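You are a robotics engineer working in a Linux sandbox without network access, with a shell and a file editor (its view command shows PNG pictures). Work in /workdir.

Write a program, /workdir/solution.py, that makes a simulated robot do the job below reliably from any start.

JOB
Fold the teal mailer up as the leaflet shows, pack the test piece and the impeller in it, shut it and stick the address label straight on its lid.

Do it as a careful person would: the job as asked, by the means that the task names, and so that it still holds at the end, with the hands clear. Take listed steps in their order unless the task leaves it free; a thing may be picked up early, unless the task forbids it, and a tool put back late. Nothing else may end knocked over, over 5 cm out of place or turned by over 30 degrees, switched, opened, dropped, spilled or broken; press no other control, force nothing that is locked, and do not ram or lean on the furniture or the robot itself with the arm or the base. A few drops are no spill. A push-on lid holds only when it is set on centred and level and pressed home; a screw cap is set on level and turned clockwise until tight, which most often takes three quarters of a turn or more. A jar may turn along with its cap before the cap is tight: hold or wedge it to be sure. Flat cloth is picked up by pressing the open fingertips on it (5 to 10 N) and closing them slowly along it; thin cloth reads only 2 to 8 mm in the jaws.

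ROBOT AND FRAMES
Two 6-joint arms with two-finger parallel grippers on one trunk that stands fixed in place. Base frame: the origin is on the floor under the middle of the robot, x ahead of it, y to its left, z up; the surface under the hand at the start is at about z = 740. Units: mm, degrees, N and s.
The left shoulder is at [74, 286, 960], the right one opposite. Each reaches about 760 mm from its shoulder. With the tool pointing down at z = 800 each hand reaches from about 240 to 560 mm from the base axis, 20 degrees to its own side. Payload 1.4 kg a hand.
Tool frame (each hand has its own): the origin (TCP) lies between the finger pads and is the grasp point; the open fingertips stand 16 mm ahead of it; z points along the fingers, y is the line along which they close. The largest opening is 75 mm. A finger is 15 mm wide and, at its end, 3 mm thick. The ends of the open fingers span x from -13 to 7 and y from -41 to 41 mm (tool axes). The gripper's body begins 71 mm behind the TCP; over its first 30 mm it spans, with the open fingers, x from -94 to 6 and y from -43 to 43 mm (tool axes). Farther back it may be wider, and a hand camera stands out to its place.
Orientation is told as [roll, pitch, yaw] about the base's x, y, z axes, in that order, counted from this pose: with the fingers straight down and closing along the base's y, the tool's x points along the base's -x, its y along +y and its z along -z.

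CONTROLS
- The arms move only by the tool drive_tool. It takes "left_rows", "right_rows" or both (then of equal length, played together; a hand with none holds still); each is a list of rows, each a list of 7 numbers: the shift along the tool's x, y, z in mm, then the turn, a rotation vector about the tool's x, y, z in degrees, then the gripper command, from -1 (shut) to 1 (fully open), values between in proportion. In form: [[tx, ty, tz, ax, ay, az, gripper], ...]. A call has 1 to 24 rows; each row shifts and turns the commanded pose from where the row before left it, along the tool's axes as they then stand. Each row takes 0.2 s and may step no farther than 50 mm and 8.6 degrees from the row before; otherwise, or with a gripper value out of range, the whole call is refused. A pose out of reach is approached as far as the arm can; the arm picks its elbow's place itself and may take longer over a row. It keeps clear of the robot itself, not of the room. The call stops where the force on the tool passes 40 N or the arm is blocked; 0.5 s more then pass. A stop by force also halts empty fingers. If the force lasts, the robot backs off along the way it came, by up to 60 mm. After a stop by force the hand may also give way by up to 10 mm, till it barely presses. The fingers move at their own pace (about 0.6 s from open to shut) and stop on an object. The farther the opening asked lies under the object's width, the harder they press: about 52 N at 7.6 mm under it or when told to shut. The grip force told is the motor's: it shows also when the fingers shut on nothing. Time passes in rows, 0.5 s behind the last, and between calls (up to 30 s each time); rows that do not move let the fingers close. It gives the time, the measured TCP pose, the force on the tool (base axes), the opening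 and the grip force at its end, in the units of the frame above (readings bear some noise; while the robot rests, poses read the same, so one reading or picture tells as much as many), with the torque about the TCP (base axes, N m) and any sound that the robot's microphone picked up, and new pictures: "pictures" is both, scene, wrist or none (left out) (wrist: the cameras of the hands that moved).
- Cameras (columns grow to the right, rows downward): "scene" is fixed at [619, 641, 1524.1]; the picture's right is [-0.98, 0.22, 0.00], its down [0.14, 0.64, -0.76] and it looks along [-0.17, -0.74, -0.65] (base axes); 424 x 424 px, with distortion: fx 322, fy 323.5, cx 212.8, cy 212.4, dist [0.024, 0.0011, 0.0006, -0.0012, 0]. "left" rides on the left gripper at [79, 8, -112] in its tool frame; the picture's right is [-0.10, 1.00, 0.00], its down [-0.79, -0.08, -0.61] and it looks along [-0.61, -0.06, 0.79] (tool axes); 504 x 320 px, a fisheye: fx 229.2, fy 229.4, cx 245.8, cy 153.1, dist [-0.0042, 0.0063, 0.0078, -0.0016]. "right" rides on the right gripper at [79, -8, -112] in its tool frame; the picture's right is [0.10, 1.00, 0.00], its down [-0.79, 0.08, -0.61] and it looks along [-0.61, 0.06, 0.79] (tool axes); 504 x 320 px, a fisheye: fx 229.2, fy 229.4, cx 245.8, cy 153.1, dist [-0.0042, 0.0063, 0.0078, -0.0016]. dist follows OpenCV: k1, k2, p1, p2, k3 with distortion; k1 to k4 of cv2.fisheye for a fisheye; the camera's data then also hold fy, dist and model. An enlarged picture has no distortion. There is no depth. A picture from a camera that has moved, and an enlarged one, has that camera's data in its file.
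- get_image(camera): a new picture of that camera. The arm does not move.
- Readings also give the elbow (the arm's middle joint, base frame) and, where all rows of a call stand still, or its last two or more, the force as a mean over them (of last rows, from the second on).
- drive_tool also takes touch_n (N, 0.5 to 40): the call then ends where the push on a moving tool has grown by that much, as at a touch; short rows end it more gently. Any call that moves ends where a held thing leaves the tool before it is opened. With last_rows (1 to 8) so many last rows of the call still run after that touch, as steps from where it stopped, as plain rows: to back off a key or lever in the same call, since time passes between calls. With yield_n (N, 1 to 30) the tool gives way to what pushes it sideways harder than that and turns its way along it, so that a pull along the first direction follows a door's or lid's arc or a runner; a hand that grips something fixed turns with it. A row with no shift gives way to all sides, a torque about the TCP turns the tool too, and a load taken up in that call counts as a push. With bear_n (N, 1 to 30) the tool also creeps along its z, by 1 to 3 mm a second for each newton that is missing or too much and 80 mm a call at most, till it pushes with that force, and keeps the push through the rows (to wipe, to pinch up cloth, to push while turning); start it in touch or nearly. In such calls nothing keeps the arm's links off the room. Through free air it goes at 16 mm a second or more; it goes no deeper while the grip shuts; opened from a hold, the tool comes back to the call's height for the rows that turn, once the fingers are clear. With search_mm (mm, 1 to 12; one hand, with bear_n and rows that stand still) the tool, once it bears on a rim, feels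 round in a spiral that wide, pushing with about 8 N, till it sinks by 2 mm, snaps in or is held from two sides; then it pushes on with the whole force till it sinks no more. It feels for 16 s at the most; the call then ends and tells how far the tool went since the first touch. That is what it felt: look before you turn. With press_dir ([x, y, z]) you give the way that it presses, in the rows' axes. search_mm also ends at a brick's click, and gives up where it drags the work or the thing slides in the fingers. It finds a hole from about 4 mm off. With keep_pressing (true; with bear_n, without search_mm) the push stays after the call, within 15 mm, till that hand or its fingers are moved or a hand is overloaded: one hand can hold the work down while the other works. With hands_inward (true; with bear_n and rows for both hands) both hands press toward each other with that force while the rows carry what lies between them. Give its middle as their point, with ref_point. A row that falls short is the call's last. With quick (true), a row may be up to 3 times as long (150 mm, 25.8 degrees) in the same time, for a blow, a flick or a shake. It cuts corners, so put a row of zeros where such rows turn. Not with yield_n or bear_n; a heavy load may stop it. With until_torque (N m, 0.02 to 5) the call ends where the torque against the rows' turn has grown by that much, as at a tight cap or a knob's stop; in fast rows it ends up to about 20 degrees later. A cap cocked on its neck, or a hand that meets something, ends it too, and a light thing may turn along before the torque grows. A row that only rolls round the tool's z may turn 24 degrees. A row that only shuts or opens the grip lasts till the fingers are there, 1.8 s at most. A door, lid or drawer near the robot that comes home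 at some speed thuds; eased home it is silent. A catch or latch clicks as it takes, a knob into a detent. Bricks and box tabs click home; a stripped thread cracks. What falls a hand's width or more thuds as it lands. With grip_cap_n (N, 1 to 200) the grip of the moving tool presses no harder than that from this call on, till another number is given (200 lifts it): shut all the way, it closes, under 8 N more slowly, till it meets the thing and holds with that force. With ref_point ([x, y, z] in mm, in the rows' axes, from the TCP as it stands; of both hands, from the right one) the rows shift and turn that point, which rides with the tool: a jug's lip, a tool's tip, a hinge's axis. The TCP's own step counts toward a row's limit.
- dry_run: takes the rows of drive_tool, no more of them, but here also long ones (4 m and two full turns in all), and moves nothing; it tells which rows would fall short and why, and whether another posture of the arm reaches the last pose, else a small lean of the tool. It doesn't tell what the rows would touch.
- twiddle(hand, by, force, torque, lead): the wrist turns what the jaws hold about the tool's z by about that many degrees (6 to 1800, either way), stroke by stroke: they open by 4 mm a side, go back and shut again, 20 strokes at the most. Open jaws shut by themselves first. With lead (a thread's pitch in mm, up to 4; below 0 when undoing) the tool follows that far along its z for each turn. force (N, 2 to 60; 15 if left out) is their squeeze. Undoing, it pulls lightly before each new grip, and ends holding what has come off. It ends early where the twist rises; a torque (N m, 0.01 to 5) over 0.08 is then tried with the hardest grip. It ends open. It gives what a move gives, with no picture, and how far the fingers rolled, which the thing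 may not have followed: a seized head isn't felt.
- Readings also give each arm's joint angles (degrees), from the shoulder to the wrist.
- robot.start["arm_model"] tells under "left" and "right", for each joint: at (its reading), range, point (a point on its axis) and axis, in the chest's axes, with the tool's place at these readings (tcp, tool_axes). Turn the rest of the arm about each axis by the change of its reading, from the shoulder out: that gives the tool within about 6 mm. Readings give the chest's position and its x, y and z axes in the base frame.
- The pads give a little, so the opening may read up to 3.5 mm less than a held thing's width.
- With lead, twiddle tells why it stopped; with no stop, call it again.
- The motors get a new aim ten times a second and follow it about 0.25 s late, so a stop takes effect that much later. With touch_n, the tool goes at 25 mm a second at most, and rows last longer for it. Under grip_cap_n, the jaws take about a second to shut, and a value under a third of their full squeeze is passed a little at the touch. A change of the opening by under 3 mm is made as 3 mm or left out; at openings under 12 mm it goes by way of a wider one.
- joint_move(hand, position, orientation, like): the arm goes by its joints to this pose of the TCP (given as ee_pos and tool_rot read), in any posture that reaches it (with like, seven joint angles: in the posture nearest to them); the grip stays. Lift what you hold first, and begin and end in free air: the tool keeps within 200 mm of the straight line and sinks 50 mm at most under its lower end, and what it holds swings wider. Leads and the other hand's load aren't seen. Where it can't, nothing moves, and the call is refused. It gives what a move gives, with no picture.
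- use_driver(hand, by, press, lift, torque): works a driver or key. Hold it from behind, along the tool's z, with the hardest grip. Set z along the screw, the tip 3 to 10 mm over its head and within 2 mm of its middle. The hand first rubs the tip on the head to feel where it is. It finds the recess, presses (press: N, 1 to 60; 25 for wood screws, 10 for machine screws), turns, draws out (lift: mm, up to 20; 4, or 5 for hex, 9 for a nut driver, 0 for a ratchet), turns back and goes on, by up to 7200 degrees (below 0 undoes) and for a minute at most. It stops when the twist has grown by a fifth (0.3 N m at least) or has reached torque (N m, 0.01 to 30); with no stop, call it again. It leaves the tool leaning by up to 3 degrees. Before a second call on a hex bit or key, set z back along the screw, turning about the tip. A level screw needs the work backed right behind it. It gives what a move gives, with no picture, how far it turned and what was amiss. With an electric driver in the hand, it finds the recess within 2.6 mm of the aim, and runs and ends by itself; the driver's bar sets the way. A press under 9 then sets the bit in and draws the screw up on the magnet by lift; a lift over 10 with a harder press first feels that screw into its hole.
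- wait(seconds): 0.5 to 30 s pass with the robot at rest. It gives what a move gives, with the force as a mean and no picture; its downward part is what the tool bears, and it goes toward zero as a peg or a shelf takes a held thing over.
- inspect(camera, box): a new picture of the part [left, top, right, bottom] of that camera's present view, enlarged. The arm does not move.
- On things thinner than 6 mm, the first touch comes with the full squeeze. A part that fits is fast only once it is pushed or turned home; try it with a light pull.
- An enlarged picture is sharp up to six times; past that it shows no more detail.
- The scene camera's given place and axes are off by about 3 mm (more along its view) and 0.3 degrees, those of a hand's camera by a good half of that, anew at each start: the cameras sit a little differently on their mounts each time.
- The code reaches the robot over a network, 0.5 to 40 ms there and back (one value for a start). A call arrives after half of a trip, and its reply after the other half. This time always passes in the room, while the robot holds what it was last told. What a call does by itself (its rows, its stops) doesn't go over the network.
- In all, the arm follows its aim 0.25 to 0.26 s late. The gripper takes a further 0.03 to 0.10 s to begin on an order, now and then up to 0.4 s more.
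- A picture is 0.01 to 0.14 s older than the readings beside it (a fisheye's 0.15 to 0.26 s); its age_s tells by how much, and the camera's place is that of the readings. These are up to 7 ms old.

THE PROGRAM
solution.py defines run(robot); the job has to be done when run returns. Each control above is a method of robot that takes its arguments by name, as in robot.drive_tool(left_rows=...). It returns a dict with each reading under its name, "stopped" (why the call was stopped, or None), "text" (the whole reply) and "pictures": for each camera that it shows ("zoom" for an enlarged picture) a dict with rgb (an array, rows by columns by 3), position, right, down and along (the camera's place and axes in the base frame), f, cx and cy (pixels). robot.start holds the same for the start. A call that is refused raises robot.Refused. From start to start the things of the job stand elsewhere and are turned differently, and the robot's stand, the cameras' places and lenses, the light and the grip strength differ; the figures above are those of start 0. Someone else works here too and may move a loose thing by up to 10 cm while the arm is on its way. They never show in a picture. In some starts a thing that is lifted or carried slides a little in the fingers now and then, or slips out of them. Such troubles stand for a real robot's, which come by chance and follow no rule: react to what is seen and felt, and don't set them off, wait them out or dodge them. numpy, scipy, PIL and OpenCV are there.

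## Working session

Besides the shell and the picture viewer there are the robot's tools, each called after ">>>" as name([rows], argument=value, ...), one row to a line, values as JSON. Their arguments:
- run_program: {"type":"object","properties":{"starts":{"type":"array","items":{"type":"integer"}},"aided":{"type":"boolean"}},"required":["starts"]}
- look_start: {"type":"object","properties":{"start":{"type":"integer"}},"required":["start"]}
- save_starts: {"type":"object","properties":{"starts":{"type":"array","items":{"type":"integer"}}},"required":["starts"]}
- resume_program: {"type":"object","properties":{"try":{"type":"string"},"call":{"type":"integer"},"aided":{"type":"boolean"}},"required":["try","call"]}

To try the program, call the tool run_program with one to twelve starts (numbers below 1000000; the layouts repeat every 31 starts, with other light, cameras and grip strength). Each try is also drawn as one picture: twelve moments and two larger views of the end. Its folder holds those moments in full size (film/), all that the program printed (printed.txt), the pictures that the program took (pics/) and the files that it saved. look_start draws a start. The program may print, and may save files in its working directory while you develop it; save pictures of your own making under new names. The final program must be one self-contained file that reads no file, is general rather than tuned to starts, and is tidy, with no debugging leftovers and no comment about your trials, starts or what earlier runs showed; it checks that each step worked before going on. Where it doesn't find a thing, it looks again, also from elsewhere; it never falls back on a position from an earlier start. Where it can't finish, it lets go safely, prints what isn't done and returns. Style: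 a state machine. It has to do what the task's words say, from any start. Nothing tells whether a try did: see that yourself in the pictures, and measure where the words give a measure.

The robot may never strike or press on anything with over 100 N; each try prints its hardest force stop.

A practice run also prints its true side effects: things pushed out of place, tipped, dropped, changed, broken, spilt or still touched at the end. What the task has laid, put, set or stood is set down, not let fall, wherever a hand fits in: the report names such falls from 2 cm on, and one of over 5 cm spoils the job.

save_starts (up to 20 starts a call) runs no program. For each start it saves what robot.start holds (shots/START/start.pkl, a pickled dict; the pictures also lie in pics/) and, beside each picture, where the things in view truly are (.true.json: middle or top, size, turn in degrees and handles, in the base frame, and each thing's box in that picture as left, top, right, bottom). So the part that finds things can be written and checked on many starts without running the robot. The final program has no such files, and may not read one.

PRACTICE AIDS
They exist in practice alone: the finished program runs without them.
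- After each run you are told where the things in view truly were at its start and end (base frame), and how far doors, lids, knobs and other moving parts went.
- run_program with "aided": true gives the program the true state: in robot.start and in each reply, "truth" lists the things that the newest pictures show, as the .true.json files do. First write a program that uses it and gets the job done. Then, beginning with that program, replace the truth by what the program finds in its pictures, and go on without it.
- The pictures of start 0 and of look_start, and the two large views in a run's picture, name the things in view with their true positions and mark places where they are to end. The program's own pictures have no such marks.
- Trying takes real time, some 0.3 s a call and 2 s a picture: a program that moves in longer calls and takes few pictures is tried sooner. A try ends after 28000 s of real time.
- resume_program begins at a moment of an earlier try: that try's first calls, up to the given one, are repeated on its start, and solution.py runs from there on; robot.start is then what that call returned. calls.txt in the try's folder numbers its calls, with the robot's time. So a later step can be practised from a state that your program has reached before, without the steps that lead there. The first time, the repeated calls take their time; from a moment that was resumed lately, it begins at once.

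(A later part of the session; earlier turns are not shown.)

>>> run_program(starts=[3], aided=true)

```text
start 3: the program ran to its end; ended at 1 s after 4 calls; force stops 0; side effects: none; picture: runs/004_start3/film.png
truly, at the start (base frame, mm): teal mailer middle [544.0, -1.0, 741.0], turned 51.0 degrees; test piece middle [538.0, 310.0, 749.0], turned 69.0 degrees; teal mailer inside top [541.0, 1.0, 743.0], turned 51.0 degrees; impeller middle [651.0, 234.0, 749.0], turned 14.0 degrees; address label middle [353.0, -389.0, 815.0], turned -91.0 degrees; teal mailer left inner wall middle [422.0, -152.0, 741.0], turned to 0.0 degrees (shut 90.0, open 0.0); teal mailer left wall top middle [444.0, -126.0, 741.0], turned to 0.0 degrees (shut 90.0, open 0.0); teal mailer left back ear middle [404.0, -36.0, 741.0], turned to 0.0 degrees (shut 90.0, open 0.0); teal mailer left outer wall middle [465.0, -98.0, 741.0], turned to -0.0 degrees (shut 90.0, open 0.0); teal mailer left lid wing middle [342.0, 27.0, 741.0], turned to 0.0 degrees (shut 90.0, open 0.0); teal mailer left front ear middle [539.0, -145.0, 741.0], turned to -0.0 degrees (shut 90.0, open 0.0); label feeder middle [391.0, -389.0, 777.0], turned -91.0 degrees; teal mailer back wall middle [476.0, 54.0, 741.0], turned to -0.0 degrees (shut 90.0, open 0.0); teal mailer lid middle [409.0, 108.0, 741.0], turned to -0.0 degrees (shut 90.0, open 0.0); teal mailer tuck flap middle [344.0, 161.0, 741.0], turned to -0.0 degrees (shut 90.0, open 0.0); teal mailer front wall middle [612.0, -57.0, 741.0], turned to 0.0 degrees (shut 90.0, open 0.0)
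truly, at the end (base frame, mm): teal mailer middle [544.0, -1.0, 741.0], turned 51.0 degrees; test piece middle [538.0, 310.0, 749.0], turned 69.0 degrees; teal mailer inside top [541.0, 1.0, 743.0], turned 51.0 degrees; impeller middle [651.0, 234.0, 749.0], turned 14.0 degrees; address label middle [353.0, -389.0, 815.0], turned -91.0 degrees; teal mailer left inner wall middle [422.0, -152.0, 741.0], turned to 0.0 degrees (shut 90.0, open 0.0); teal mailer left wall top middle [444.0, -126.0, 741.0], turned to 0.0 degrees (shut 90.0, open 0.0); teal mailer left back ear middle [404.0, -36.0, 741.0], turned to 0.0 degrees (shut 90.0, open 0.0); teal mailer left outer wall middle [465.0, -98.0, 741.0], turned to -0.0 degrees (shut 90.0, open 0.0); teal mailer left lid wing middle [342.0, 27.0, 741.0], turned to 0.0 degrees (shut 90.0, open 0.0); teal mailer left front ear middle [539.0, -145.0, 741.0], turned to -0.0 degrees (shut 90.0, open 0.0); label feeder middle [391.0, -389.0, 777.0], turned -91.0 degrees; teal mailer back wall middle [476.0, 54.0, 741.0], turned to -0.0 degrees (shut 90.0, open 0.0); teal mailer lid middle [409.0, 108.0, 741.0], turned to -0.0 degrees (shut 90.0, open 0.0); teal mailer tuck flap middle [344.0, 161.0, 741.0], turned to -0.0 degrees (shut 90.0, open 0.0); teal mailer front wall middle [612.0, -57.0, 741.0], turned to 0.0 degrees (shut 90.0, open 0.0)
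truly, parts that move: teal mailer left inner wall turns from 90 (shut) to 0 (open) degrees: 0 at the start, 0 to 0 on the way, 0 at the end; teal mailer left wall top turns from 90 (shut) to 0 (open) degrees: 0 at the start, 0 to 0 on the way, 0 at the end; teal mailer left back ear turns from 90 (shut) to 0 (open) degrees: 0 at the start, 0 to 0 on the way, 0 at the end; teal mailer left outer wall turns from 90 (shut) to 0 (open) degrees: -0 at the start, -0 to -0 on the way, -0 at the end; teal mailer left lid wing turns from 90 (shut) to 0 (open) degrees: 0 at the start, 0 to 0 on the way, 0 at the end; teal mailer left front ear turns from 90 (shut) to 0 (open) degrees: -0 at the start, -0 to -0 on the way, -0 at the end; teal mailer back wall turns from 90 (shut) to 0 (open) degrees: -0 at the start, -0 to -0 on the way, -0 at the end; teal mailer lid turns from 90 (shut) to 0 (open) degrees: -0 at the start, -0 to -0 on the way, -0 at the end
ntre": [342.0, 27.0, 741.0], "handles": [[319.0, 16.0, 741.0]], "moves": "turns", "axis": [-0.78, 0.63, 0.0], "pivot": [358.0, 44.0, 741.0], "now": 0.0, "shut_open": [90.0, 0.0]}, {"name": "teal mailer left front ear", "centre": [539.0, -145.0, 741.0], "handles": [[524.0, -158.0, 741.0]], "moves": "turns", "axis": [-0.78, 0.63, 0.0], "pivot": [557.0, -127.0, 741.0], "now": -0.0, "shut_open": [90.0, 0.0]}, {"name": "label feeder", "centre": [391.0, -389.0, 777.0], "size": [120.0, 118.0, 75.0], "yaw": -91.0, "tilt": 0, "foot_top_z": [740.0, 815.0]}, {"name": "teal mailer back wall", "centre": [476.0, 54.0, 741.0], "moves": "turns", "axis": [0.63, 0.78, 0.0], "pivot": [500.0, 34.0, 741.0], "now": -0.0, "shut_open": [90.0, 0.0]}, {"name": "teal mailer lid", "centre": [409.0, 108.0, 741.0], "moves": "turns", "axis": [0.63, 0.78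, 0.0], "pivot": [451.0, 74.0, 741.0], "now": -0.0, "shut_open": [90.0, 0.0]}, {"name": "teal mailer tuck flap", "centre": [344.0, 161.0, 741.0], "handles": [[329.0, 173.0, 741.0]], "moves": "turns", "axis": [0.63, 0.78, 0.0], "pivot": [366.0, 143.0, 741.0], "now": -0.0, "shut_open": [90.0, 0.0]}, {"name": "teal mailer front wall", "centre": [612.0, -57.0, 741.0], "moves": "turns", "axis": [-0.63, -0.78, 0.0], "pivot": [588.0, -37.0, 741.0], "now": 0.0, "shut_open": [90.0, 0.0]}]
2.67 times; it has an f, cx and cy of its own
{'position': array([ -71.5, -988.3, 1680.3]), 'right': array([ 0.8632, -0.5048,  0.    ]), 'down': array([-0.306 , -0.5232, -0.7954]), 'along': array([ 0.4015,  0.6866, -0.6061]), 'f': 1500.3, 'cx': -139.7, 'cy': 379.3, 'age_s': 0.126} (424, 424, 3)
3.03 times; it has an f, cx and cy of its own
{'position': array([ -71.5, -988.3, 1680.3]), 'right': array([ 0.8632, -0.5048,  0.    ]), 'down': array([-0.306 , -0.5232, -0.7954]), 'along': array([ 0.4015,  0.6866, -0.6061]), 'f': 1700.5, 'cx': 311.0, 'cy': 173.8, 'age_s': 0.12} (424, 424, 3)
4.72 times; it has an f, cx and cy of its own
{'position': array([ -71.5, -988.3, 1680.3]), 'right': array([ 0.8632, -0.5048,  0.    ]), 'down': array([-0.306 , -0.5232, -0.7954]), 'along': array([ 0.4015,  0.6866, -0.6061]), 'f': 2645.0, 'cx': 130.7, 'cy': -409.1, 'age_s': 0.114} (424, 424, 3)
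6.06 times; it has an f, cx and cy of its own
{'position': array([ -71.5, -988.3, 1680.3]), 'right': array([ 0.8632, -0.5048,  0.    ]), 'down': array([-0.306 , -0.5232, -0.7954]), 'along': array([ 0.4015,  0.6866, -0.6061]), 'f': 3399.0, 'cx': 228.9, 'cy': 437.6, 'age_s': 0.094} (424, 424, 3)
```

```bash
cd /workdir; ls -R runs/004_start3; cat runs/004_start3/calls.txt; python3 -c "
from PIL import Image
im=Image.new('RGB',(848*2,848*2))
for s in range(4):
    im.paste(Image.open(f'runs/004_start3/z{s}.png').resize((848,848),Image.LANCZOS),(848*(s%2),848*(s//2)))
im.save('pics/m1.png')
"
```

```text
runs/004_start3:
calls.txt
film
film.png
pics
printed.txt
solution.py
z0.png
z1.png
z2.png
z3.png

runs/004_start3/film:
00_0s.png
01_0s.png
02_0s.png
03_0s.png
04_0s.png
05_0s.png
06_1s.png
07_1s.png
08_1s.png
09_1s.png
10_1s.png
11_1s.png

runs/004_start3/pics:
000_left.json
000_left.png
000_right.json
000_right.png
000_scene.json
000_scene.png
001_zoom.json
001_zoom.png
002_zoom.json
002_zoom.png
003_zoom.json
003_zoom.png
004_zoom.json
004_zoom.png
1 0.1 s inspect
2 0.2 s inspect
3 0.5 s inspect
4 0.7 s inspect
```

View /workdir/pics/m1.png

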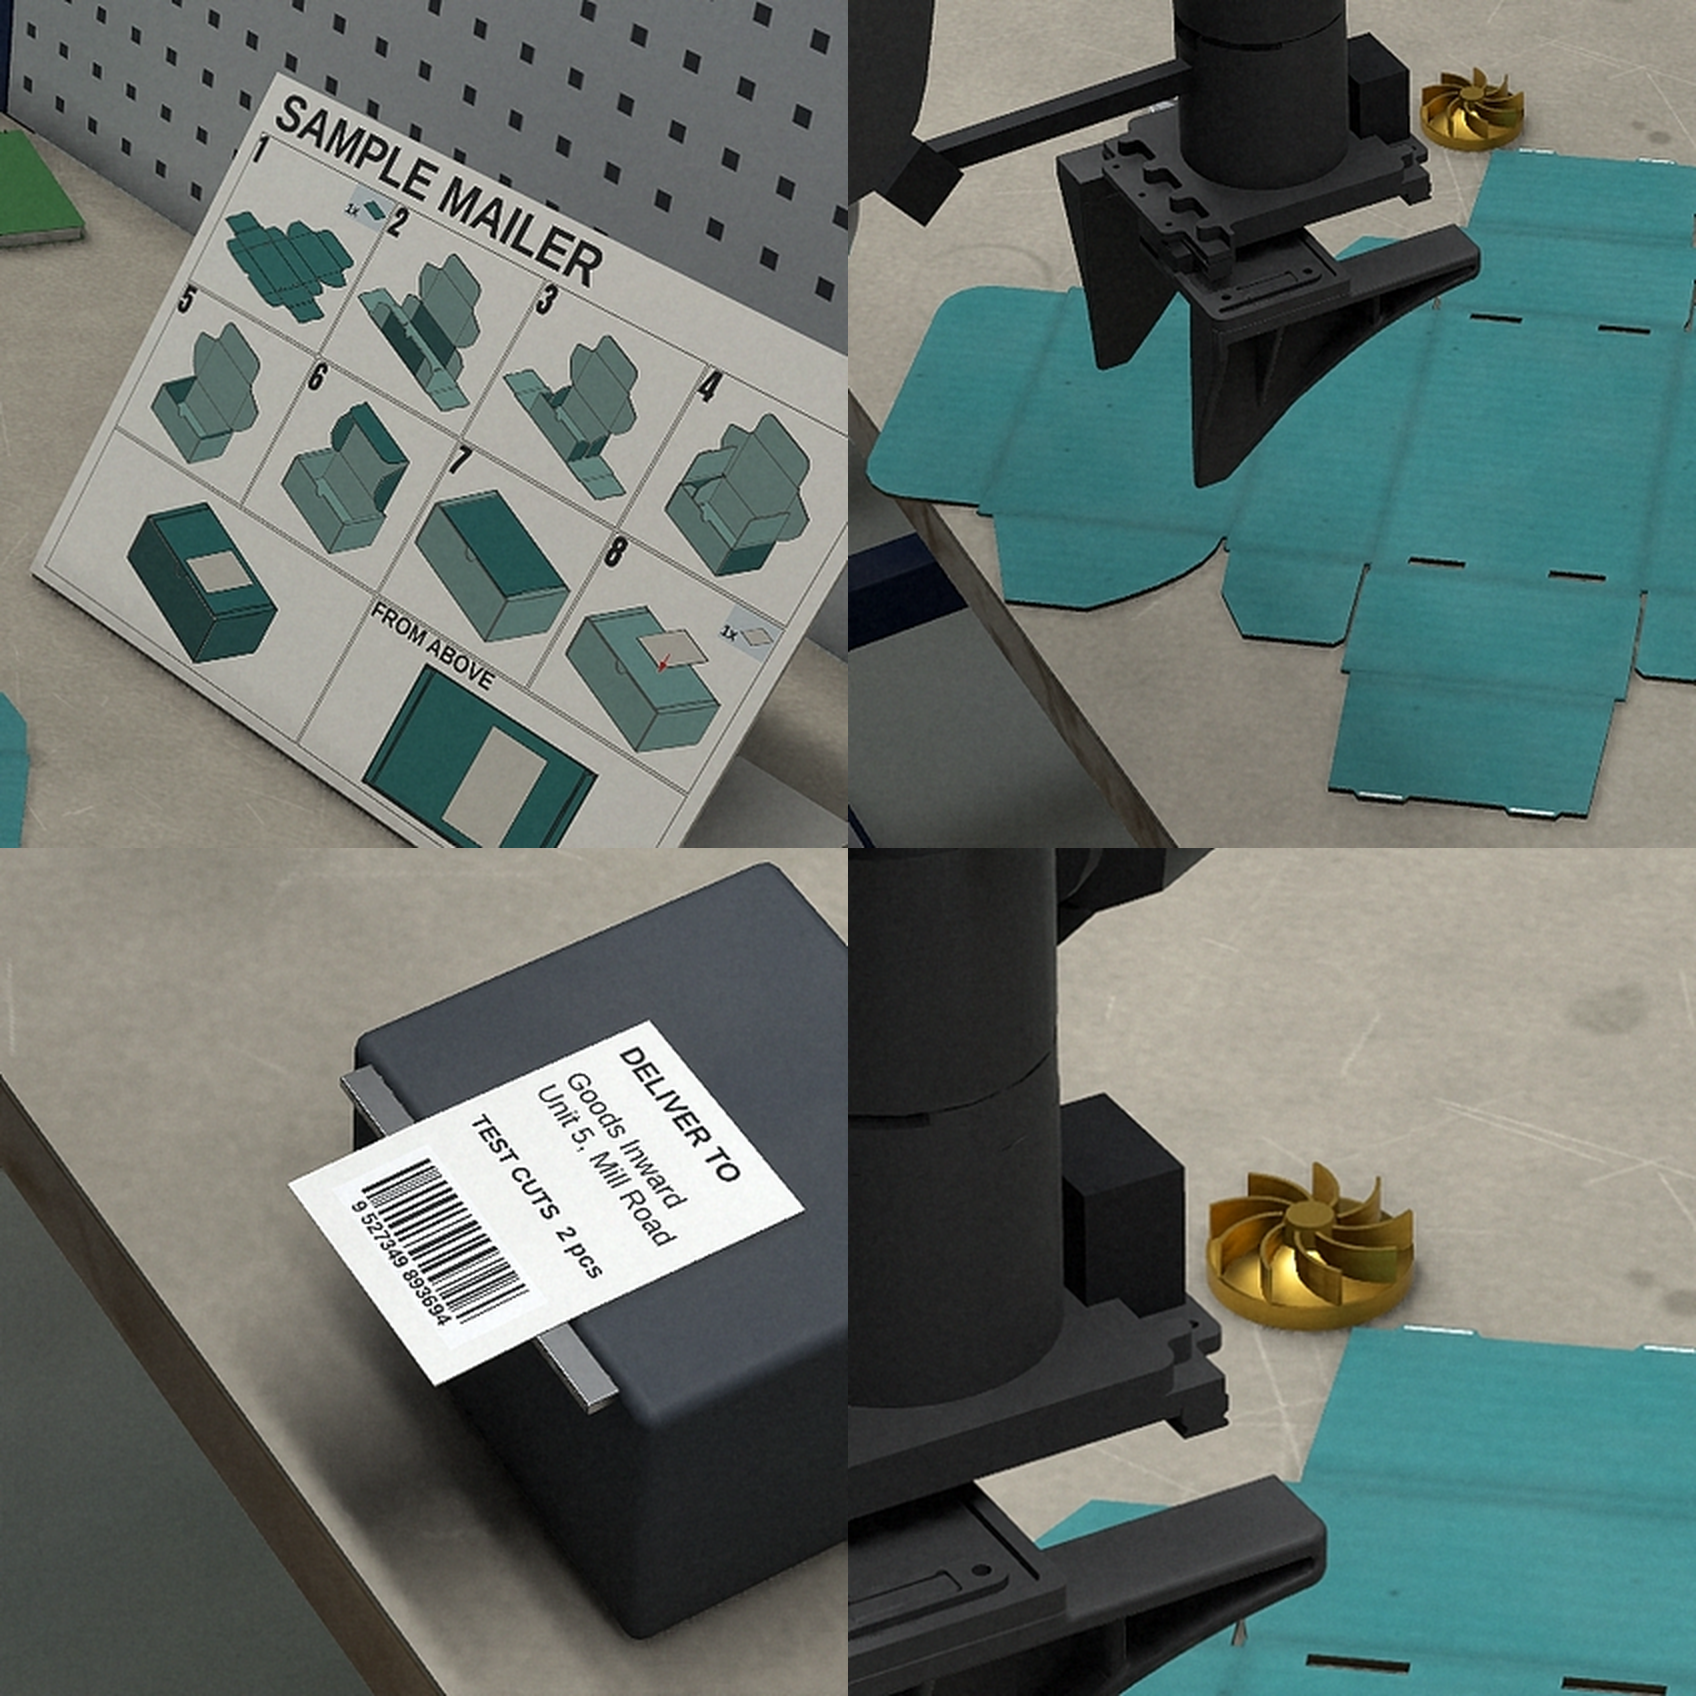

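```bash
cd /workdir; cat > solution.py <<'E'
import numpy as np, json
from PIL import Image
def run(robot):
    for i,box in enumerate([[0,80,70,150],[55,68,125,138],[105,60,175,130],[10,125,80,195],[65,110,135,180],[115,100,185,170],[40,165,110,235],[105,145,175,215]]):
        r=robot.inspect(camera='scene',box=box)
        p=r['pictures']['zoom']
        Image.fromarray(p['rgb']).save(f'z{i}.png')
E
```

```text
(no output)
```

>>> run_program(starts=[6])

```text
start 6: the program ran to its end; ended at 1 s after 8 calls; force stops 0; side effects: none; picture: runs/005_start6/film.png
truly, at the start (base frame, mm): teal mailer middle [414.0, 79.0, 741.0], turned -43.0 degrees; test piece middle [307.0, 343.0, 749.0], turned 15.0 degrees; teal mailer inside top [416.0, 82.0, 743.0], turned -43.0 degrees; impeller middle [420.0, 390.0, 749.0], turned 79.0 degrees; address label middle [406.0, -194.0, 815.0], turned -106.0 degrees; teal mailer left inner wall middle [271.0, 210.0, 741.0], turned to 0.0 degrees (shut 90.0, open 0.0); label feeder middle [442.0, -204.0, 777.0], turned -106.0 degrees; teal mailer left wall top middle [296.0, 187.0, 741.0], turned to -0.0 degrees (shut 90.0, open 0.0); teal mailer left outer wall middle [321.0, 163.0, 741.0], turned to -0.0 degrees (shut 90.0, open 0.0); teal mailer left back ear middle [387.0, 220.0, 741.0], turned to 0.0 degrees (shut 90.0, open 0.0); teal mailer left lid wing middle [454.0, 279.0, 741.0], turned to 0.0 degrees (shut 90.0, open 0.0); teal mailer left front ear middle [270.0, 93.0, 741.0], turned to -0.0 degrees (shut 90.0, open 0.0); teal mailer back wall middle [473.0, 144.0, 741.0], turned to -0.0 degrees (shut 90.0, open 0.0); teal mailer lid middle [532.0, 207.0, 741.0], turned to -0.0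 degrees (shut 90.0, open 0.0); teal mailer front wall middle [354.0, 14.0, 741.0], turned to 0.0 degrees (shut 90.0, open 0.0); teal mailer right front ear middle [440.0, -63.0, 741.0], turned to -0.0 degrees (shut 90.0, open 0.0)
truly, at the end (base frame, mm): teal mailer middle [414.0, 79.0, 741.0], turned -43.0 degrees; test piece middle [307.0, 343.0, 749.0], turned 15.0 degrees; teal mailer inside top [416.0, 82.0, 743.0], turned -43.0 degrees; impeller middle [420.0, 390.0, 749.0], turned 79.0 degrees; address label middle [406.0, -194.0, 815.0], turned -106.0 degrees; teal mailer left inner wall middle [271.0, 210.0, 741.0], turned to 0.0 degrees (shut 90.0, open 0.0); label feeder middle [442.0, -204.0, 777.0], turned -106.0 degrees; teal mailer left wall top middle [296.0, 187.0, 741.0], turned to -0.0 degrees (shut 90.0, open 0.0); teal mailer left outer wall middle [321.0, 163.0, 741.0], turned to -0.0 degrees (shut 90.0, open 0.0); teal mailer left back ear middle [387.0, 220.0, 741.0], turned to 0.0 degrees (shut 90.0, open 0.0); teal mailer left lid wing middle [454.0, 279.0, 741.0], turned to 0.0 degrees (shut 90.0, open 0.0); teal mailer left front ear middle [270.0, 93.0, 741.0], turned to -0.0 degrees (shut 90.0, open 0.0); teal mailer back wall middle [473.0, 144.0, 741.0], turned to -0.0 degrees (shut 90.0, open 0.0); teal mailer lid middle [532.0, 207.0, 741.0], turned to -0.0 degrees (shut 90.0, open 0.0); teal mailer front wall middle [354.0, 14.0, 741.0], turned to 0.0 degrees (shut 90.0, open 0.0); teal mailer right front ear middle [440.0, -63.0, 741.0], turned to -0.0 degrees (shut 90.0, open 0.0)
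truly, parts that move: teal mailer left inner wall turns from 90 (shut) to 0 (open) degrees: 0 at the start, 0 to 0 on the way, 0 at the end; teal mailer left wall top turns from 90 (shut) to 0 (open) degrees: -0 at the start, -0 to -0 on the way, -0 at the end; teal mailer left outer wall turns from 90 (shut) to 0 (open) degrees: -0 at the start, -0 to -0 on the way, -0 at the end; teal mailer left back ear turns from 90 (shut) to 0 (open) degrees: 0 at the start, 0 to 0 on the way, 0 at the end; teal mailer left lid wing turns from 90 (shut) to 0 (open) degrees: 0 at the start, 0 to 0 on the way, 0 at the end; teal mailer left front ear turns from 90 (shut) to 0 (open) degrees: -0 at the start, -0 to -0 on the way, -0 at the end; teal mailer back wall turns from 90 (shut) to 0 (open) degrees: -0 at the start, -0 to -0 on the way, -0 at the end; teal mailer lid turns from 90 (shut) to 0 (open) degrees: -0 at the start, -0 to -0 on the way, -0 at the end
```

```bash
cd /workdir; python3 -c "
from PIL import Image
import numpy as np
im=Image.new('RGB',(636*3,636*3))
for s in range(8):
    a=np.array(Image.open(f'runs/005_start6/z{s}.png')).astype(float)
    a=np.clip((a/255)**0.8*255*1.7,0,255).astype('uint8')
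    im.paste(Image.fromarray(a).resize((636,636),Image.LANCZOS),(636*(s%3),636*(s//3)))
im.save('pics/m1.png')
"
```

```text
(no output)
```

View /workdir/pics/m1.png

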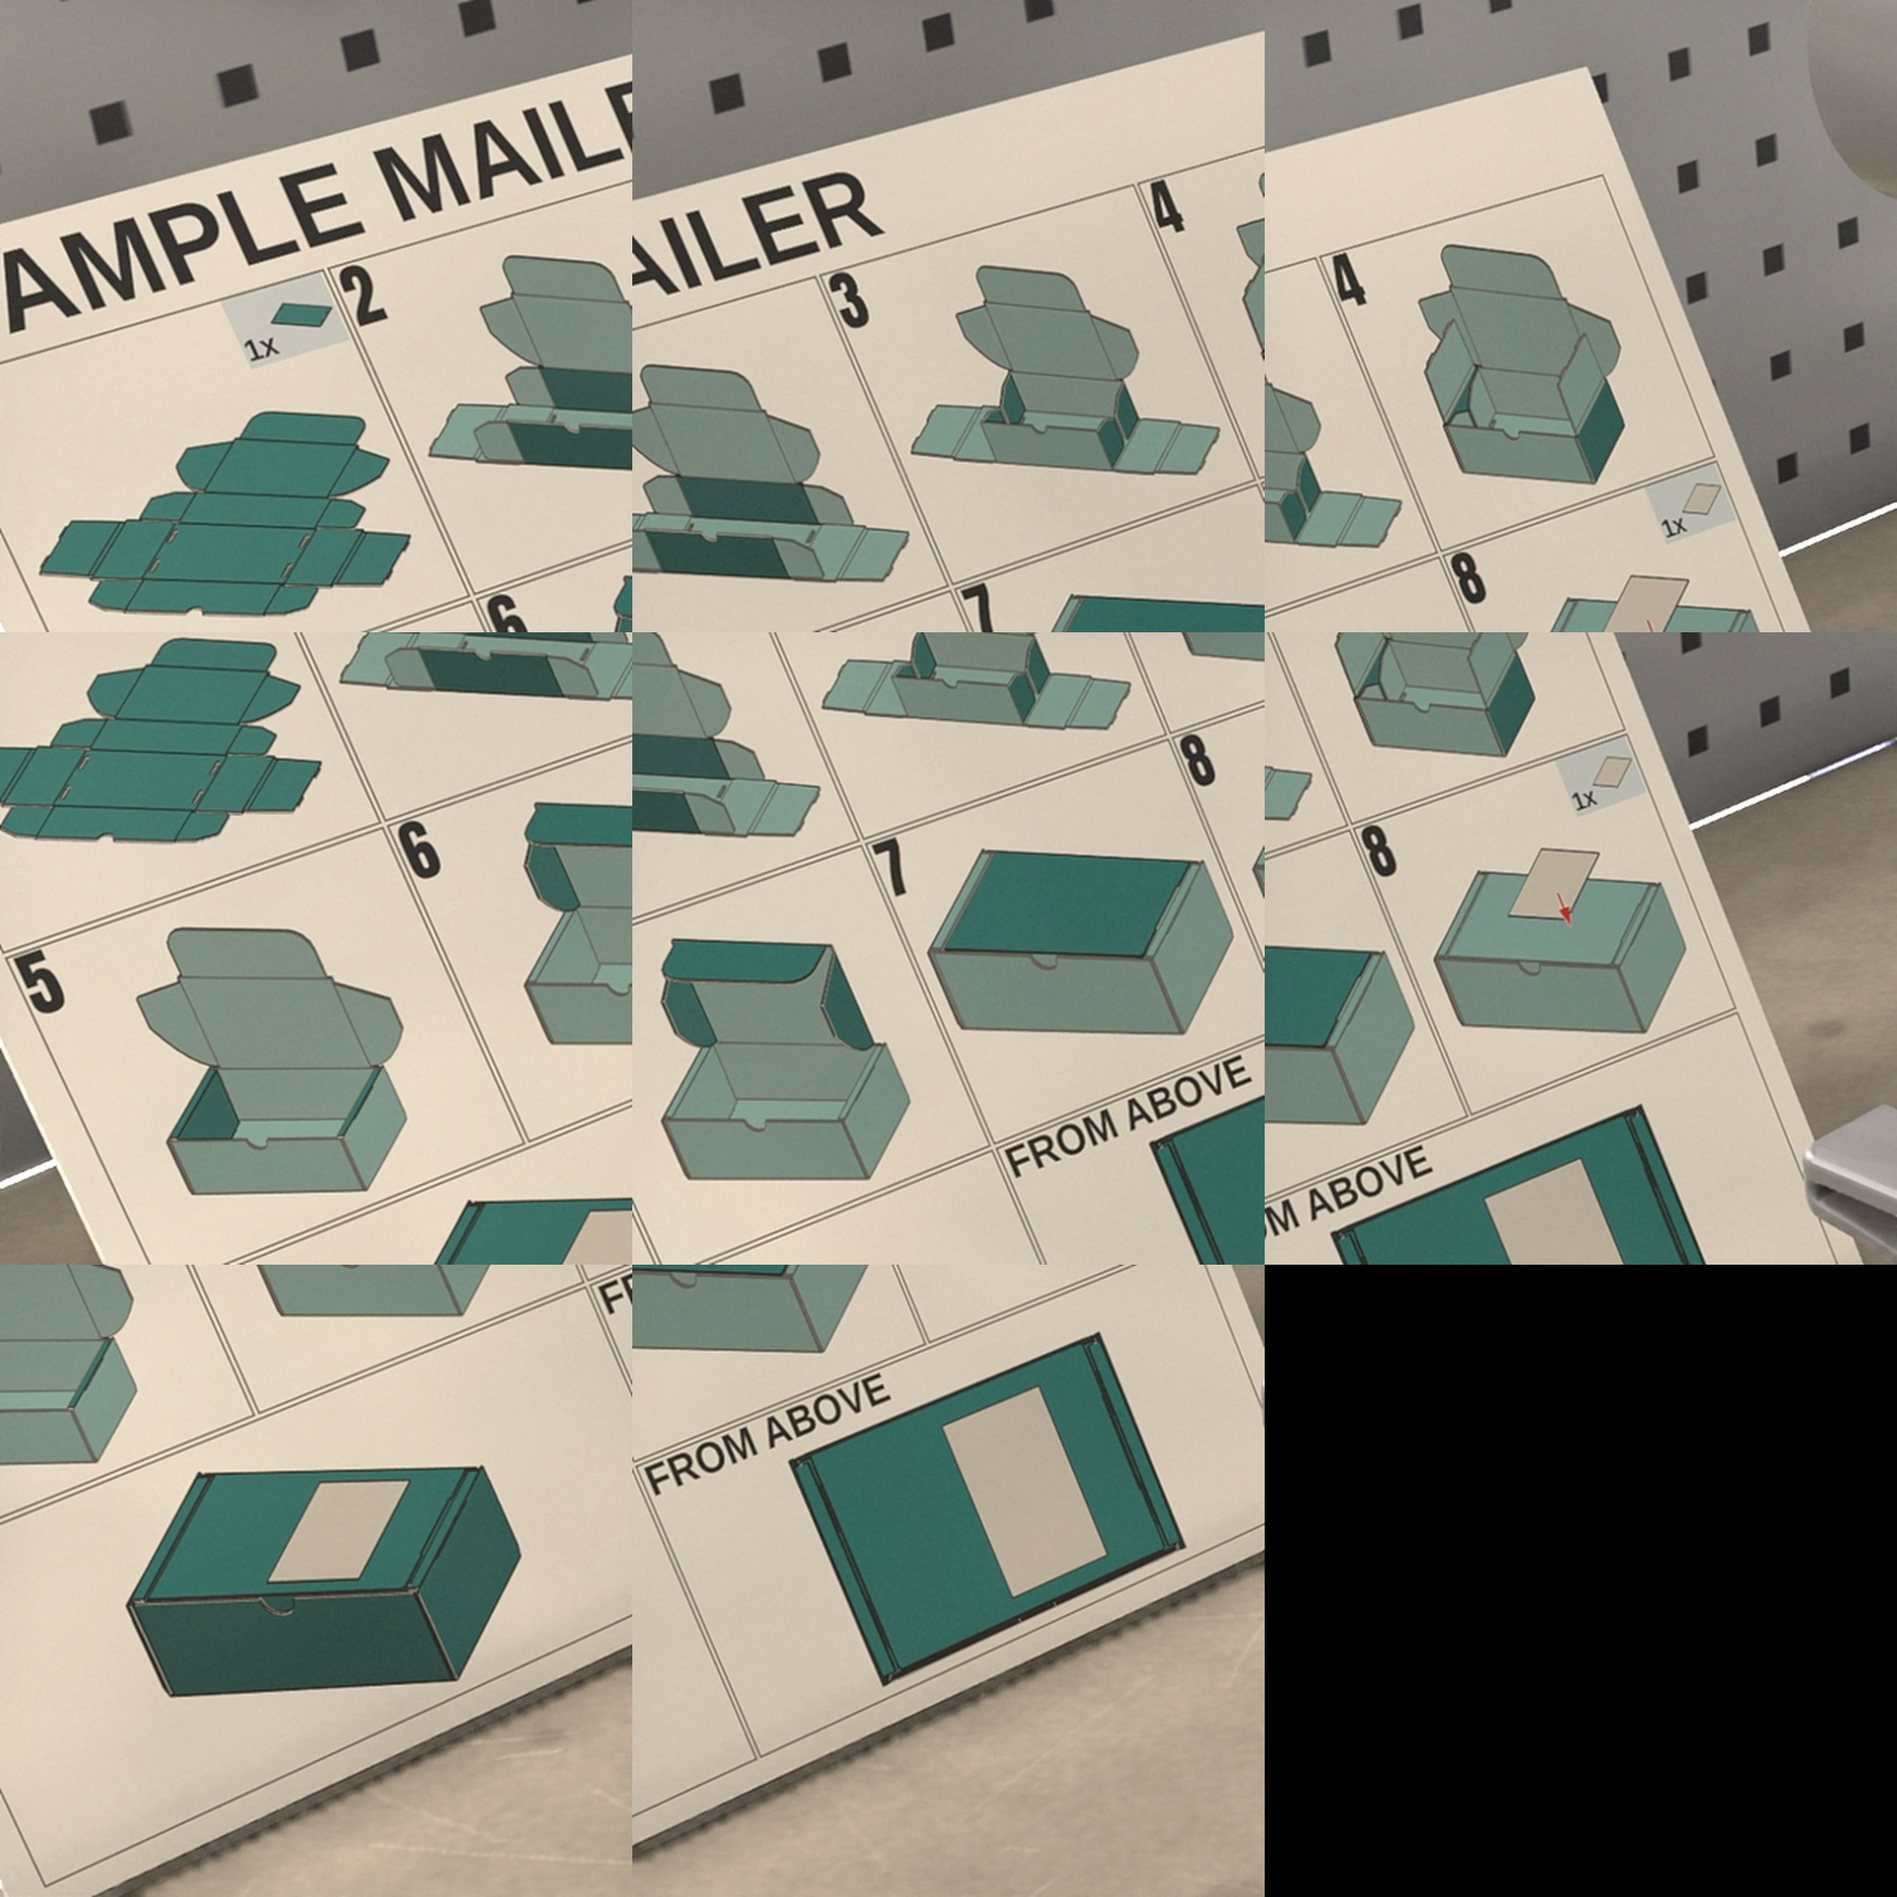

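```bash
cd /workdir; cat > geo.py <<'E'
import json,pickle,glob,numpy as np,collections
D=collections.defaultdict(list)
for s in range(31):
    T={}
    for c in ('scene','left','right'):
        for t in json.load(open(f'shots/{s}/pics/000_{c}.true.json'))['things']:
            T[t['name']]=t
    m=T['teal mailer']; a=np.radians(m['yaw']); R=np.array([[np.cos(a),-np.sin(a),0],[np.sin(a),np.cos(a),0],[0,0,1]]); c=np.array(m['centre'])*[1,1,0]+[0,0,740]
    for n,t in T.items():
        if n.startswith('teal'):
            for k in ('centre','pivot','top'):
                if k in t: D[n,k].append(R.T@(np.array(t[k])-c))
            if 'handles' in t: D[n,'h'].append(R.T@(np.array(t['handles'][0])-c))
            if 'axis' in t: D[n,'ax'].append(R.T@(np.array(t['axis'])))
for k in sorted(D): print(k,len(D[k]),np.round(np.mean(D[k],0),1))
E
python3 geo.py; python3 -c "import mujoco" ; pip list 2>/dev/null
```

```text
('teal mailer', 'centre') 31 [0. 0. 1.]
('teal mailer back wall', 'ax') 24 [1. 0. 0.]
('teal mailer back wall', 'centre') 24 [-0.2 88.2  1. ]
('teal mailer back wall', 'pivot') 24 [-0.2 56.5  1. ]
('teal mailer front wall', 'ax') 25 [-1.  0.  0.]
('teal mailer front wall', 'centre') 25 [ -0.  -87.7   1. ]
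('teal mailer front wall', 'pivot') 25 [ -0.1 -56.5   1. ]
('teal mailer inside', 'top') 31 [-0.  4.  3.]
('teal mailer left back ear', 'ax') 15 [-0.  1.  0.]
('teal mailer left back ear', 'centre') 15 [-115.1   86.3    1. ]
('teal mailer left back ear', 'h') 15 [-134.6   82.7    1. ]
('teal mailer left back ear', 'pivot') 15 [-90.1  88.6   1. ]
('teal mailer left front ear', 'ax') 25 [0. 1. 0.]
('teal mailer left front ear', 'centre') 25 [-115.   -86.7    1. ]
('teal mailer left front ear', 'h') 25 [-134.4  -82.8    1. ]
('teal mailer left front ear', 'pivot') 25 [-89.9 -88.8   1. ]
('teal mailer left inner wall', 'ax') 19 [0. 1. 0.]
('teal mailer left inner wall', 'centre') 19 [-194.2   -0.     1. ]
('teal mailer left inner wall', 'h') 19 [-217.5    0.     1. ]
('teal mailer left inner wall', 'pivot') 19 [-163.1    0.     1. ]
('teal mailer left lid wing', 'ax') 14 [-0.  1.  0.]
('teal mailer left lid wing', 'centre') 14 [-105.8  174.6    1. ]
('teal mailer left lid wing', 'h') 14 [-128.4  185.7    1. ]
('teal mailer left lid wing', 'pivot') 14 [-82.4 172.7   1. ]
('teal mailer left outer wall', 'ax') 26 [0. 1. 0.]
('teal mailer left outer wall', 'centre') 26 [-125.    0.    1.]
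('teal mailer left outer wall', 'pivot') 26 [-93.3  -0.    1. ]
('teal mailer left wall top', 'ax') 24 [0. 1. 0.]
('teal mailer left wall top', 'centre') 24 [-1.599e+02 -1.000e-01  1.000e+00]
('teal mailer left wall top', 'pivot') 24 [-156.3    0.     1. ]
('teal mailer lid', 'ax') 12 [1. 0. 0.]
('teal mailer lid', 'centre') 12 [ -0.3 174.3   1. ]
('teal mailer lid', 'pivot') 12 [ -0.2 119.5   1. ]
('teal mailer right back ear', 'ax') 20 [ 0. -1.  0.]
('teal mailer right back ear', 'centre') 20 [114.9  86.7   1. ]
('teal mailer right back ear', 'h') 20 [134.6  83.    1. ]
('teal mailer right back ear', 'pivot') 20 [90.  88.9  1. ]
('teal mailer right front ear', 'ax') 25 [ 0. -1.  0.]
('teal mailer right front ear', 'centre') 25 [115.1 -86.3   1. ]
('teal mailer right front ear', 'h') 25 [134.4 -82.4   1. ]
('teal mailer right front ear', 'pivot') 25 [ 90.  -88.6   1. ]
('teal mailer right inner wall', 'ax') 23 [ 0. -1.  0.]
('teal mailer right inner wall', 'centre') 23 [194.2   0.2   1. ]
('teal mailer right inner wall', 'h') 23 [217.4   0.3   1. ]
('teal mailer right inner wall', 'pivot') 23 [163.1   0.2   1. ]
('teal mailer right lid wing', 'ax') 10 [ 0. -1.  0.]
('teal mailer right lid wing', 'centre') 10 [105.2 175.1   1. ]
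('teal mailer right lid wing', 'h') 10 [127.8 186.3   1. ]
('teal mailer right lid wing', 'pivot') 10 [ 81.9 173.1   1. ]
('teal mailer right outer wall', 'ax') 24 [ 0. -1.  0.]
('teal mailer right outer wall', 'centre') 24 [1.25e+02 1.00e-01 1.00e+00]
('teal mailer right outer wall', 'pivot') 24 [93.4  0.1  1. ]
('teal mailer right wall top', 'ax') 23 [-0. -1.  0.]
('teal mailer right wall top', 'centre') 23 [159.9   0.2   1. ]
('teal mailer right wall top', 'pivot') 23 [156.3   0.2   1. ]
('teal mailer tuck flap', 'ax') 9 [1. 0. 0.]
('teal mailer tuck flap', 'centre') 9 [ -0.3 257.1   1. ]
('teal mailer tuck flap', 'h') 9 [-1.000e-01  2.771e+02  1.000e+00]
('teal mailer tuck flap', 'pivot') 9 [-2.00e-01  2.29e+02  1.00e+00]
```

```bash
cd /workdir; python3 -c "
import numpy, scipy, cv2, PIL; print(numpy.__version__, scipy.__version__, cv2.__version__, PIL.__version__)
import pkgutil; print([m.name for m in pkgutil.iter_modules() if 'site-packages' in str(m.module_finder)])"; which gcc g++ cc clang
mkdir -p src; cat > src/kin.py <<'E'
import numpy as np
from scipy.spatial.transform import Rotation as Rot
DOWN=np.diag([-1.,1,-1])
def rv(v): return Rot.from_rotvec(np.radians(v)).as_matrix()
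def rpy(a): return Rot.from_euler('xyz',a,degrees=True).as_matrix()@DOWN
def torpy(R): return Rot.from_matrix(R@DOWN).as_euler('xyz',degrees=True)
E
python3 - <<'E'
import pickle,numpy as np,sys
sys.path.insert(0,'src')
from kin import *
np.set_printoptions(precision=1,suppress=True,linewidth=150)
for s in (0,1,2,3,7):
    st=pickle.load(open(f'shots/{s}/start.pkl','rb'))
    for h in ('left','right'):
        m=st['arm_model'][h]
        P=np.array(m['point']);A=np.array(m['axis']);at=np.array(m['at'])
        tcp=np.array(m['tcp']);R=np.array(m['tool_axes']).T
        # go to zero config
        q=np.array([0,0,0,90,0,90,0.])
        for i in range(7):
            if i==2: continue
            Ri=rv(A[i]/np.linalg.norm(A[i])*(q[i]-at[i]))
            P[i+1:]=(P[i+1:]-P[i])@Ri.T+P[i];A[i+1:]=A[i+1:]@Ri.T;tcp=Ri@(tcp-P[i])+P[i];R=Ri@R
        print(s,h,P[[0,1,3,4,5,6]].tolist().__repr__()[:0],P[[0,1,3,4,5,6]].ravel(),tcp)
        if s==0: print(A,R)
E
```

```text
2.3.5 1.16.1 4.12.0 12.3.0
['OpenGL', 'PIL', 'absl', 'etils', 'fsspec', 'glfw', 'importlib_resources', 'mujoco', 'numpy', 'scipy', 'typing_extensions', 'zipp']
0 left  [ 60.  300.  -40.9  79.9 300.    0.   80.  300.  264.  325.  299.9 324.  399.  300.  363.5 434.3 300.  324. ] [565.3 300.  280. ]
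[[ 0.  0. -1.]
 [ 0.  1.  0.]
 [ 0.  0.  0.]
 [ 0.  1.  0.]
 [ 0.  1.  0.]
 [ 0. -0.  1.]
 [-1.  0.  0.]] [[-0. -0.  1.]
 [-0.  1. -0.]
 [-1. -0. -0.]]
0 right  [  60.  -300.   -40.9   80.  -300.     0.    80.  -299.9  264.   325.  -300.   324.   399.  -300.   363.5  434.3 -300.1  324. ] [ 565.3 -300.   280. ]
[[ 0.  0.  1.]
 [-0.  1.  0.]
 [ 0.  0.  0.]
 [-0.  1. -0.]
 [-0.  1. -0.]
 [-0. -0. -1.]
 [ 1.  0. -0.]] [[-0. -0.  1.]
 [-0.  1.  0.]
 [-1. -0. -0.]]
1 left  [ 60.  300.  -40.9  80.  300.   -0.   80.  299.9 264.  325.  300.  324.1 399.1 299.9 363.6 434.3 299.9 324. ] [565.4 300.  280. ]
1 right  [  60.  -300.   -40.9   80.  -300.    -0.    80.  -299.9  264.   325.  -300.   324.   399.  -300.   363.5  434.3 -300.   324. ] [ 565.2 -300.1  280. ]
2 left  [ 60.  300.  -40.9  80.  300.    0.   80.  300.  264.  325.  299.9 324.  399.1 299.9 363.5 434.3 300.  324. ] [565.3 300.  280. ]
2 right  [  60.  -300.   -40.9   80.  -299.9    0.    80.  -300.   264.   325.  -300.   324.   399.  -300.   363.5  434.3 -300.1  324. ] [ 565.3 -300.   279.9]
3 left  [ 60.  300.  -40.9  80.  300.   -0.   80.  300.  264.  325.  300.  324.  399.  300.  363.5 434.3 300.1 324. ] [565.4 300.  280. ]
3 right  [  60.  -300.   -40.9   80.  -300.     0.    80.  -300.   264.   325.  -300.   324.1  399.  -300.   363.5  434.3 -300.   324.1] [ 565.3 -300.   280.1]
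7 left  [ 60.  300.  -40.9  80.  299.9   0.   80.  300.  264.  325.  300.  323.9 399.  300.  363.4 434.3 300.  324. ] [565.2 300.  279.9]
7 right  [  60.  -300.   -40.9   80.  -300.     0.    80.  -300.   264.   325.  -300.   324.1  399.  -300.   363.6  434.3 -300.   324.1] [ 565.4 -300.   280.1]which: no gcc in (/usr/local/sbin:/usr/local/bin:/usr/sbin:/usr/bin:/sbin:/bin)
which: no g++ in (/usr/local/sbin:/usr/local/bin:/usr/sbin:/usr/bin:/sbin:/bin)
which: no cc in (/usr/local/sbin:/usr/local/bin:/usr/sbin:/usr/bin:/sbin:/bin)
which: no clang in (/usr/local/sbin:/usr/local/bin:/usr/sbin:/usr/bin:/sbin:/bin)
```

```bash
cd /workdir; cat > solution.py <<'E'
import numpy as np, json, time
from PIL import Image
def show(r,h,tag):
    print(tag,r['time_s'],r[h+'_ee_pos'],r[h+'_tool_rot'],r[h+'_contact_force'],r[h+'_finger_gap'],r[h+'_joint angles'],r['stopped'])
def run(robot):
    h='right'
    show(robot.start,h,'start')
    for i in range(3):
        r=robot.drive_tool(right_rows=[[0,0,0,0,0,0,1]]*2); show(r,h,'zero')
    print(r['text']); print(r.keys())
    for d in (30,30,-30,-30):
        r=robot.drive_tool(right_rows=[[0,0,d,0,0,0,1]]); show(r,h,'z%d'%d)
    for d in (2,2,2,2,-2,-2,-2,-2):
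        r=robot.drive_tool(right_rows=[[0,0,d,0,0,0,1]]); show(r,h,'z%d'%d)
    for d in (30,30,-30,-30):
        r=robot.drive_tool(right_rows=[[0,d,0,0,0,0,1]]); show(r,h,'y%d'%d)
    for d in (-30,-30,30,30):
        r=robot.drive_tool(right_rows=[[d,0,0,0,0,0,1]]); show(r,h,'x%d'%d)
    r=robot.joint_move(hand='right',position=[300,-520,980],orientation=[0,0,-45]); show(r,h,'jm'); print(r['text'])
    r=robot.joint_move(hand='left',position=[300,520,980],orientation=[0,0,45]); show(r,'left','jm')
    print(robot.dry_run(right_rows=[[-500,0,0,0,0,0,1]])['text'])
    r=robot.get_image(camera='scene')
    print(r['text'], r.keys())
    p=r['pictures']['scene']
    c=np.array([440,-140,741.])-p['position']
    u=p['f']*c@p['right']/(c@p['along'])+p['cx']; v=p['f']*c@p['down']/(c@p['along'])+p['cy']
    for du,dv in ((-1,-1),(0,-1),(1,-1),(-1,0),(0,0),(1,0),(-1,1),(0,1),(1,1)):
        r=robot.inspect(camera='scene',box=[int(u+du*60-35),int(v+dv*60-35),int(u+du*60+35),int(v+dv*60+35)])
    print(r['text'], r.keys())
E
```

```text
(no output)
```

>>> run_program(starts=[24], aided=true)

```text
start 24: the program ran to its end; ended at 21 s after 36 calls; force stops 0; side effects: none; picture: runs/006_start24/film.png
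truly, at the start (base frame, mm): teal mailer middle [429.0, -151.0, 741.0], turned -44.0 degrees; test piece middle [437.0, 186.0, 749.0], turned 166.0 degrees; teal mailer inside top [432.0, -148.0, 743.0], turned -44.0 degrees; impeller middle [559.0, 206.0, 749.0], turned -120.0 degrees; address label middle [328.0, -479.0, 815.0], turned -129.0 degrees; teal mailer left inner wall middle [290.0, -16.0, 741.0], turned to 0.0 degrees (shut 90.0, open 0.0); teal mailer front wall middle [368.0, -214.0, 741.0], turned to 0.0 degrees (shut 90.0, open 0.0); teal mailer left wall top middle [314.0, -40.0, 741.0], turned to 0.0 degrees (shut 90.0, open 0.0); teal mailer right front ear middle [452.0, -293.0, 741.0], turned to -0.0 degrees (shut 90.0, open 0.0); teal mailer left outer wall middle [340.0, -64.0, 741.0], turned to -0.0 degrees (shut 90.0, open 0.0); teal mailer left front ear middle [287.0, -133.0, 741.0], turned to -0.0 degrees (shut 90.0, open 0.0); teal mailer left back ear middle [407.0, -8.0, 741.0], turned to 0.0 degrees (shut 90.0, open 0.0); teal mailer right outer wall middle [519.0, -238.0, 741.0], turned to -0.0 degrees (shut 90.0, open 0.0); teal mailer right wall top middle [544.0, -262.0, 741.0], turned to 0.0 degrees (shut 90.0, open 0.0); teal mailer left lid wing middle [475.0, 48.0, 741.0], turned to 0.0 degrees (shut 90.0, open 0.0); label feeder middle [358.0, -503.0, 777.0], turned -129.0 degrees
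truly, at the end (base frame, mm): teal mailer middle [429.0, -151.0, 741.0], turned -44.0 degrees; test piece middle [437.0, 186.0, 749.0], turned 166.0 degrees; teal mailer inside top [432.0, -148.0, 743.0], turned -44.0 degrees; impeller middle [559.0, 206.0, 749.0], turned -120.0 degrees; address label middle [328.0, -479.0, 815.0], turned -129.0 degrees; label feeder middle [358.0, -503.0, 777.0], turned -129.0 degrees; teal mailer right front ear middle [452.0, -293.0, 741.0], turned to -0.0 degrees (shut 90.0, open 0.0); teal mailer front wall middle [368.0, -214.0, 741.0], turned to 0.0 degrees (shut 90.0, open 0.0); teal mailer right wall top middle [544.0, -262.0, 741.0], turned to 0.0 degrees (shut 90.0, open 0.0); teal mailer right inner wall middle [569.0, -286.0, 741.0], turned to 0.0 degrees (shut 90.0, open 0.0); teal mailer right outer wall middle [519.0, -238.0, 741.0], turned to -0.0 degrees (shut 90.0, open 0.0); teal mailer left front ear middle [287.0, -133.0, 741.0], turned to -0.0 degrees (shut 90.0, open 0.0)
truly, parts that move: teal mailer left inner wall turns from 90 (shut) to 0 (open) degrees: 0 at the start, 0 to 0 on the way, 0 at the end; teal mailer front wall turns from 90 (shut) to 0 (open) degrees: 0 at the start, 0 to 0 on the way, 0 at the end; teal mailer left wall top turns from 90 (shut) to 0 (open) degrees: 0 at the start, 0 to 0 on the way, 0 at the end; teal mailer right front ear turns from 90 (shut) to 0 (open) degrees: -0 at the start, -0 to -0 on the way, -0 at the end; teal mailer left outer wall turns from 90 (shut) to 0 (open) degrees: -0 at the start, -0 to -0 on the way, -0 at the end; teal mailer left front ear turns from 90 (shut) to 0 (open) degrees: -0 at the start, -0 to -0 on the way, -0 at the end; teal mailer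 left back ear turns from 90 (shut) to 0 (open) degrees: 0 at the start, 0 to 0 on the way, 0 at the end; teal mailer right outer wall turns from 90 (shut) to 0 (open) degrees: -0 at the start, -0 to -0 on the way, -0 at the end

z-2 10.8 [347.3, -254.1, 949.6] [0.6, -0.2, 0.0] [-0.7, 0.2, -2.4] 74.9 [7.7, 13.7, 0.0, 96.0, 70.0, 89.5, 7.7] None
z-2 11.6 [348.1, -253.9, 950.9] [0.6, -0.3, 0.0] [1.5, 0.3, -1.7] 74.9 [7.6, 13.7, 0.0, 95.7, 70.2, 89.5, 7.7] None
y30 12.3 [348.7, -224.9, 956.8] [0.9, -1.5, 0.1] [-0.3, -1.4, 0.5] 74.9 [12.5, 13.7, 0.0, 94.2, 70.4, 89.4, 12.3] None
y30 13.0 [347.2, -195.6, 956.8] [1.1, -1.3, 0.1] [-4.4, -2.7, -2.7] 74.9 [17.2, 15.2, 0.0, 92.4, 70.8, 89.4, 17.1] None
y-30 13.8 [351.0, -220.6, 954.0] [0.8, -0.8, -0.1] [6.0, 3.3, 2.6] 74.9 [13.0, 15.1, 0.0, 93.3, 70.7, 89.4, 13.1] None
y-30 14.5 [350.0, -252.0, 954.0] [0.6, -0.5, -0.2] [9.1, 2.0, 3.1] 74.9 [7.9, 13.9, 0.0, 94.8, 70.7, 89.4, 8.1] None
x-30 15.2 [375.9, -251.9, 958.0] [0.7, -1.5, -0.2] [-8.9, 0.1, -3.9] 74.9 [7.3, 18.7, 0.0, 87.5, 72.2, 89.5, 7.5] None
x-30 15.9 [407.1, -250.3, 957.6] [0.7, -1.6, -0.1] [-11.1, -0.6, -4.6] 74.9 [7.0, 25.8, 0.0, 77.7, 74.9, 89.5, 7.1] None
x30 16.7 [377.0, -252.1, 953.2] [0.5, 0.3, 0.1] [9.3, 1.5, 2.3] 74.9 [7.3, 20.7, 0.0, 86.2, 73.4, 89.5, 7.2] None
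x30 17.4 [348.0, -255.1, 955.0] [0.5, 0.0, 0.0] [8.6, 0.7, 1.7] 74.9 [7.4, 13.9, 0.0, 94.6, 71.4, 89.5, 7.4] None
jm 18.7 [300.5, -520.4, 980.3] [0.0, -0.9, -45.2] [-3.2, 5.0, -2.4] 74.9 [-42.8, 21.0, 0.0, 79.4, 78.7, 90.1, 2.4] None
time_s: 18.7
left_ee_pos: [272.8, 31.3, 956.6]
left_tool_rot: [0.1, -0.8, -0.4]
left_contact_force: [0.6, -1.0, 0.4]
left_wrist_torque: [0.04, 0.0, 0.04]
left_finger_gap: 74.9
left_finger_force: 0.1
left_joint angles: [46.6, 21.7, 0.0, 83.8, 74.0, 90.6, 46.2]
left_elbow: [140.9, 214.0, 1204.9]
right_ee_pos: [300.5, -520.4, 980.3]
right_tool_rot: [0.0, -0.9, -45.2]
right_contact_force: [-3.2, 5.0, -2.4]
right_wrist_torque: [-0.12, -0.05, -0.09]
right_finger_gap: 74.9
right_finger_force: 0.0
right_joint angles: [-42.8, 21.0, 0.0, 79.4, 78.7, 90.1, 2.4]
right_elbow: [144.2, -378.1, 1206.1]
chest position: [0.1, 0.0, 960.0]
chest axes: [[1.0, -0.0002, 0.0], [0.0002, 1.0, 0.0], [0.0, 0.0, 1.0]]
jm 20.4 [299.7, 521.0, 980.4] [0.6, -0.7, 45.4] [-3.0, -3.5, -2.6] 74.9 [-42.7, 21.2, 0.0, 79.2, 79.0, 90.6, 2.7] None
right hand would fall short: row 1 (row 1: joint 4 at its end (1 is at the shoulder); short by 439.0 mm and 0.0 degrees; no clear posture reaches the last pose from here)
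taken dict_keys(['stopped', 'text', 'taken', 'truth', 'pictures'])
6.06 times; it has an f, cx and cy of its own dict_keys(['stopped', 'text', '6.06 times; it has an f, cx and cy of its own', 'truth', 'pictures'])
```

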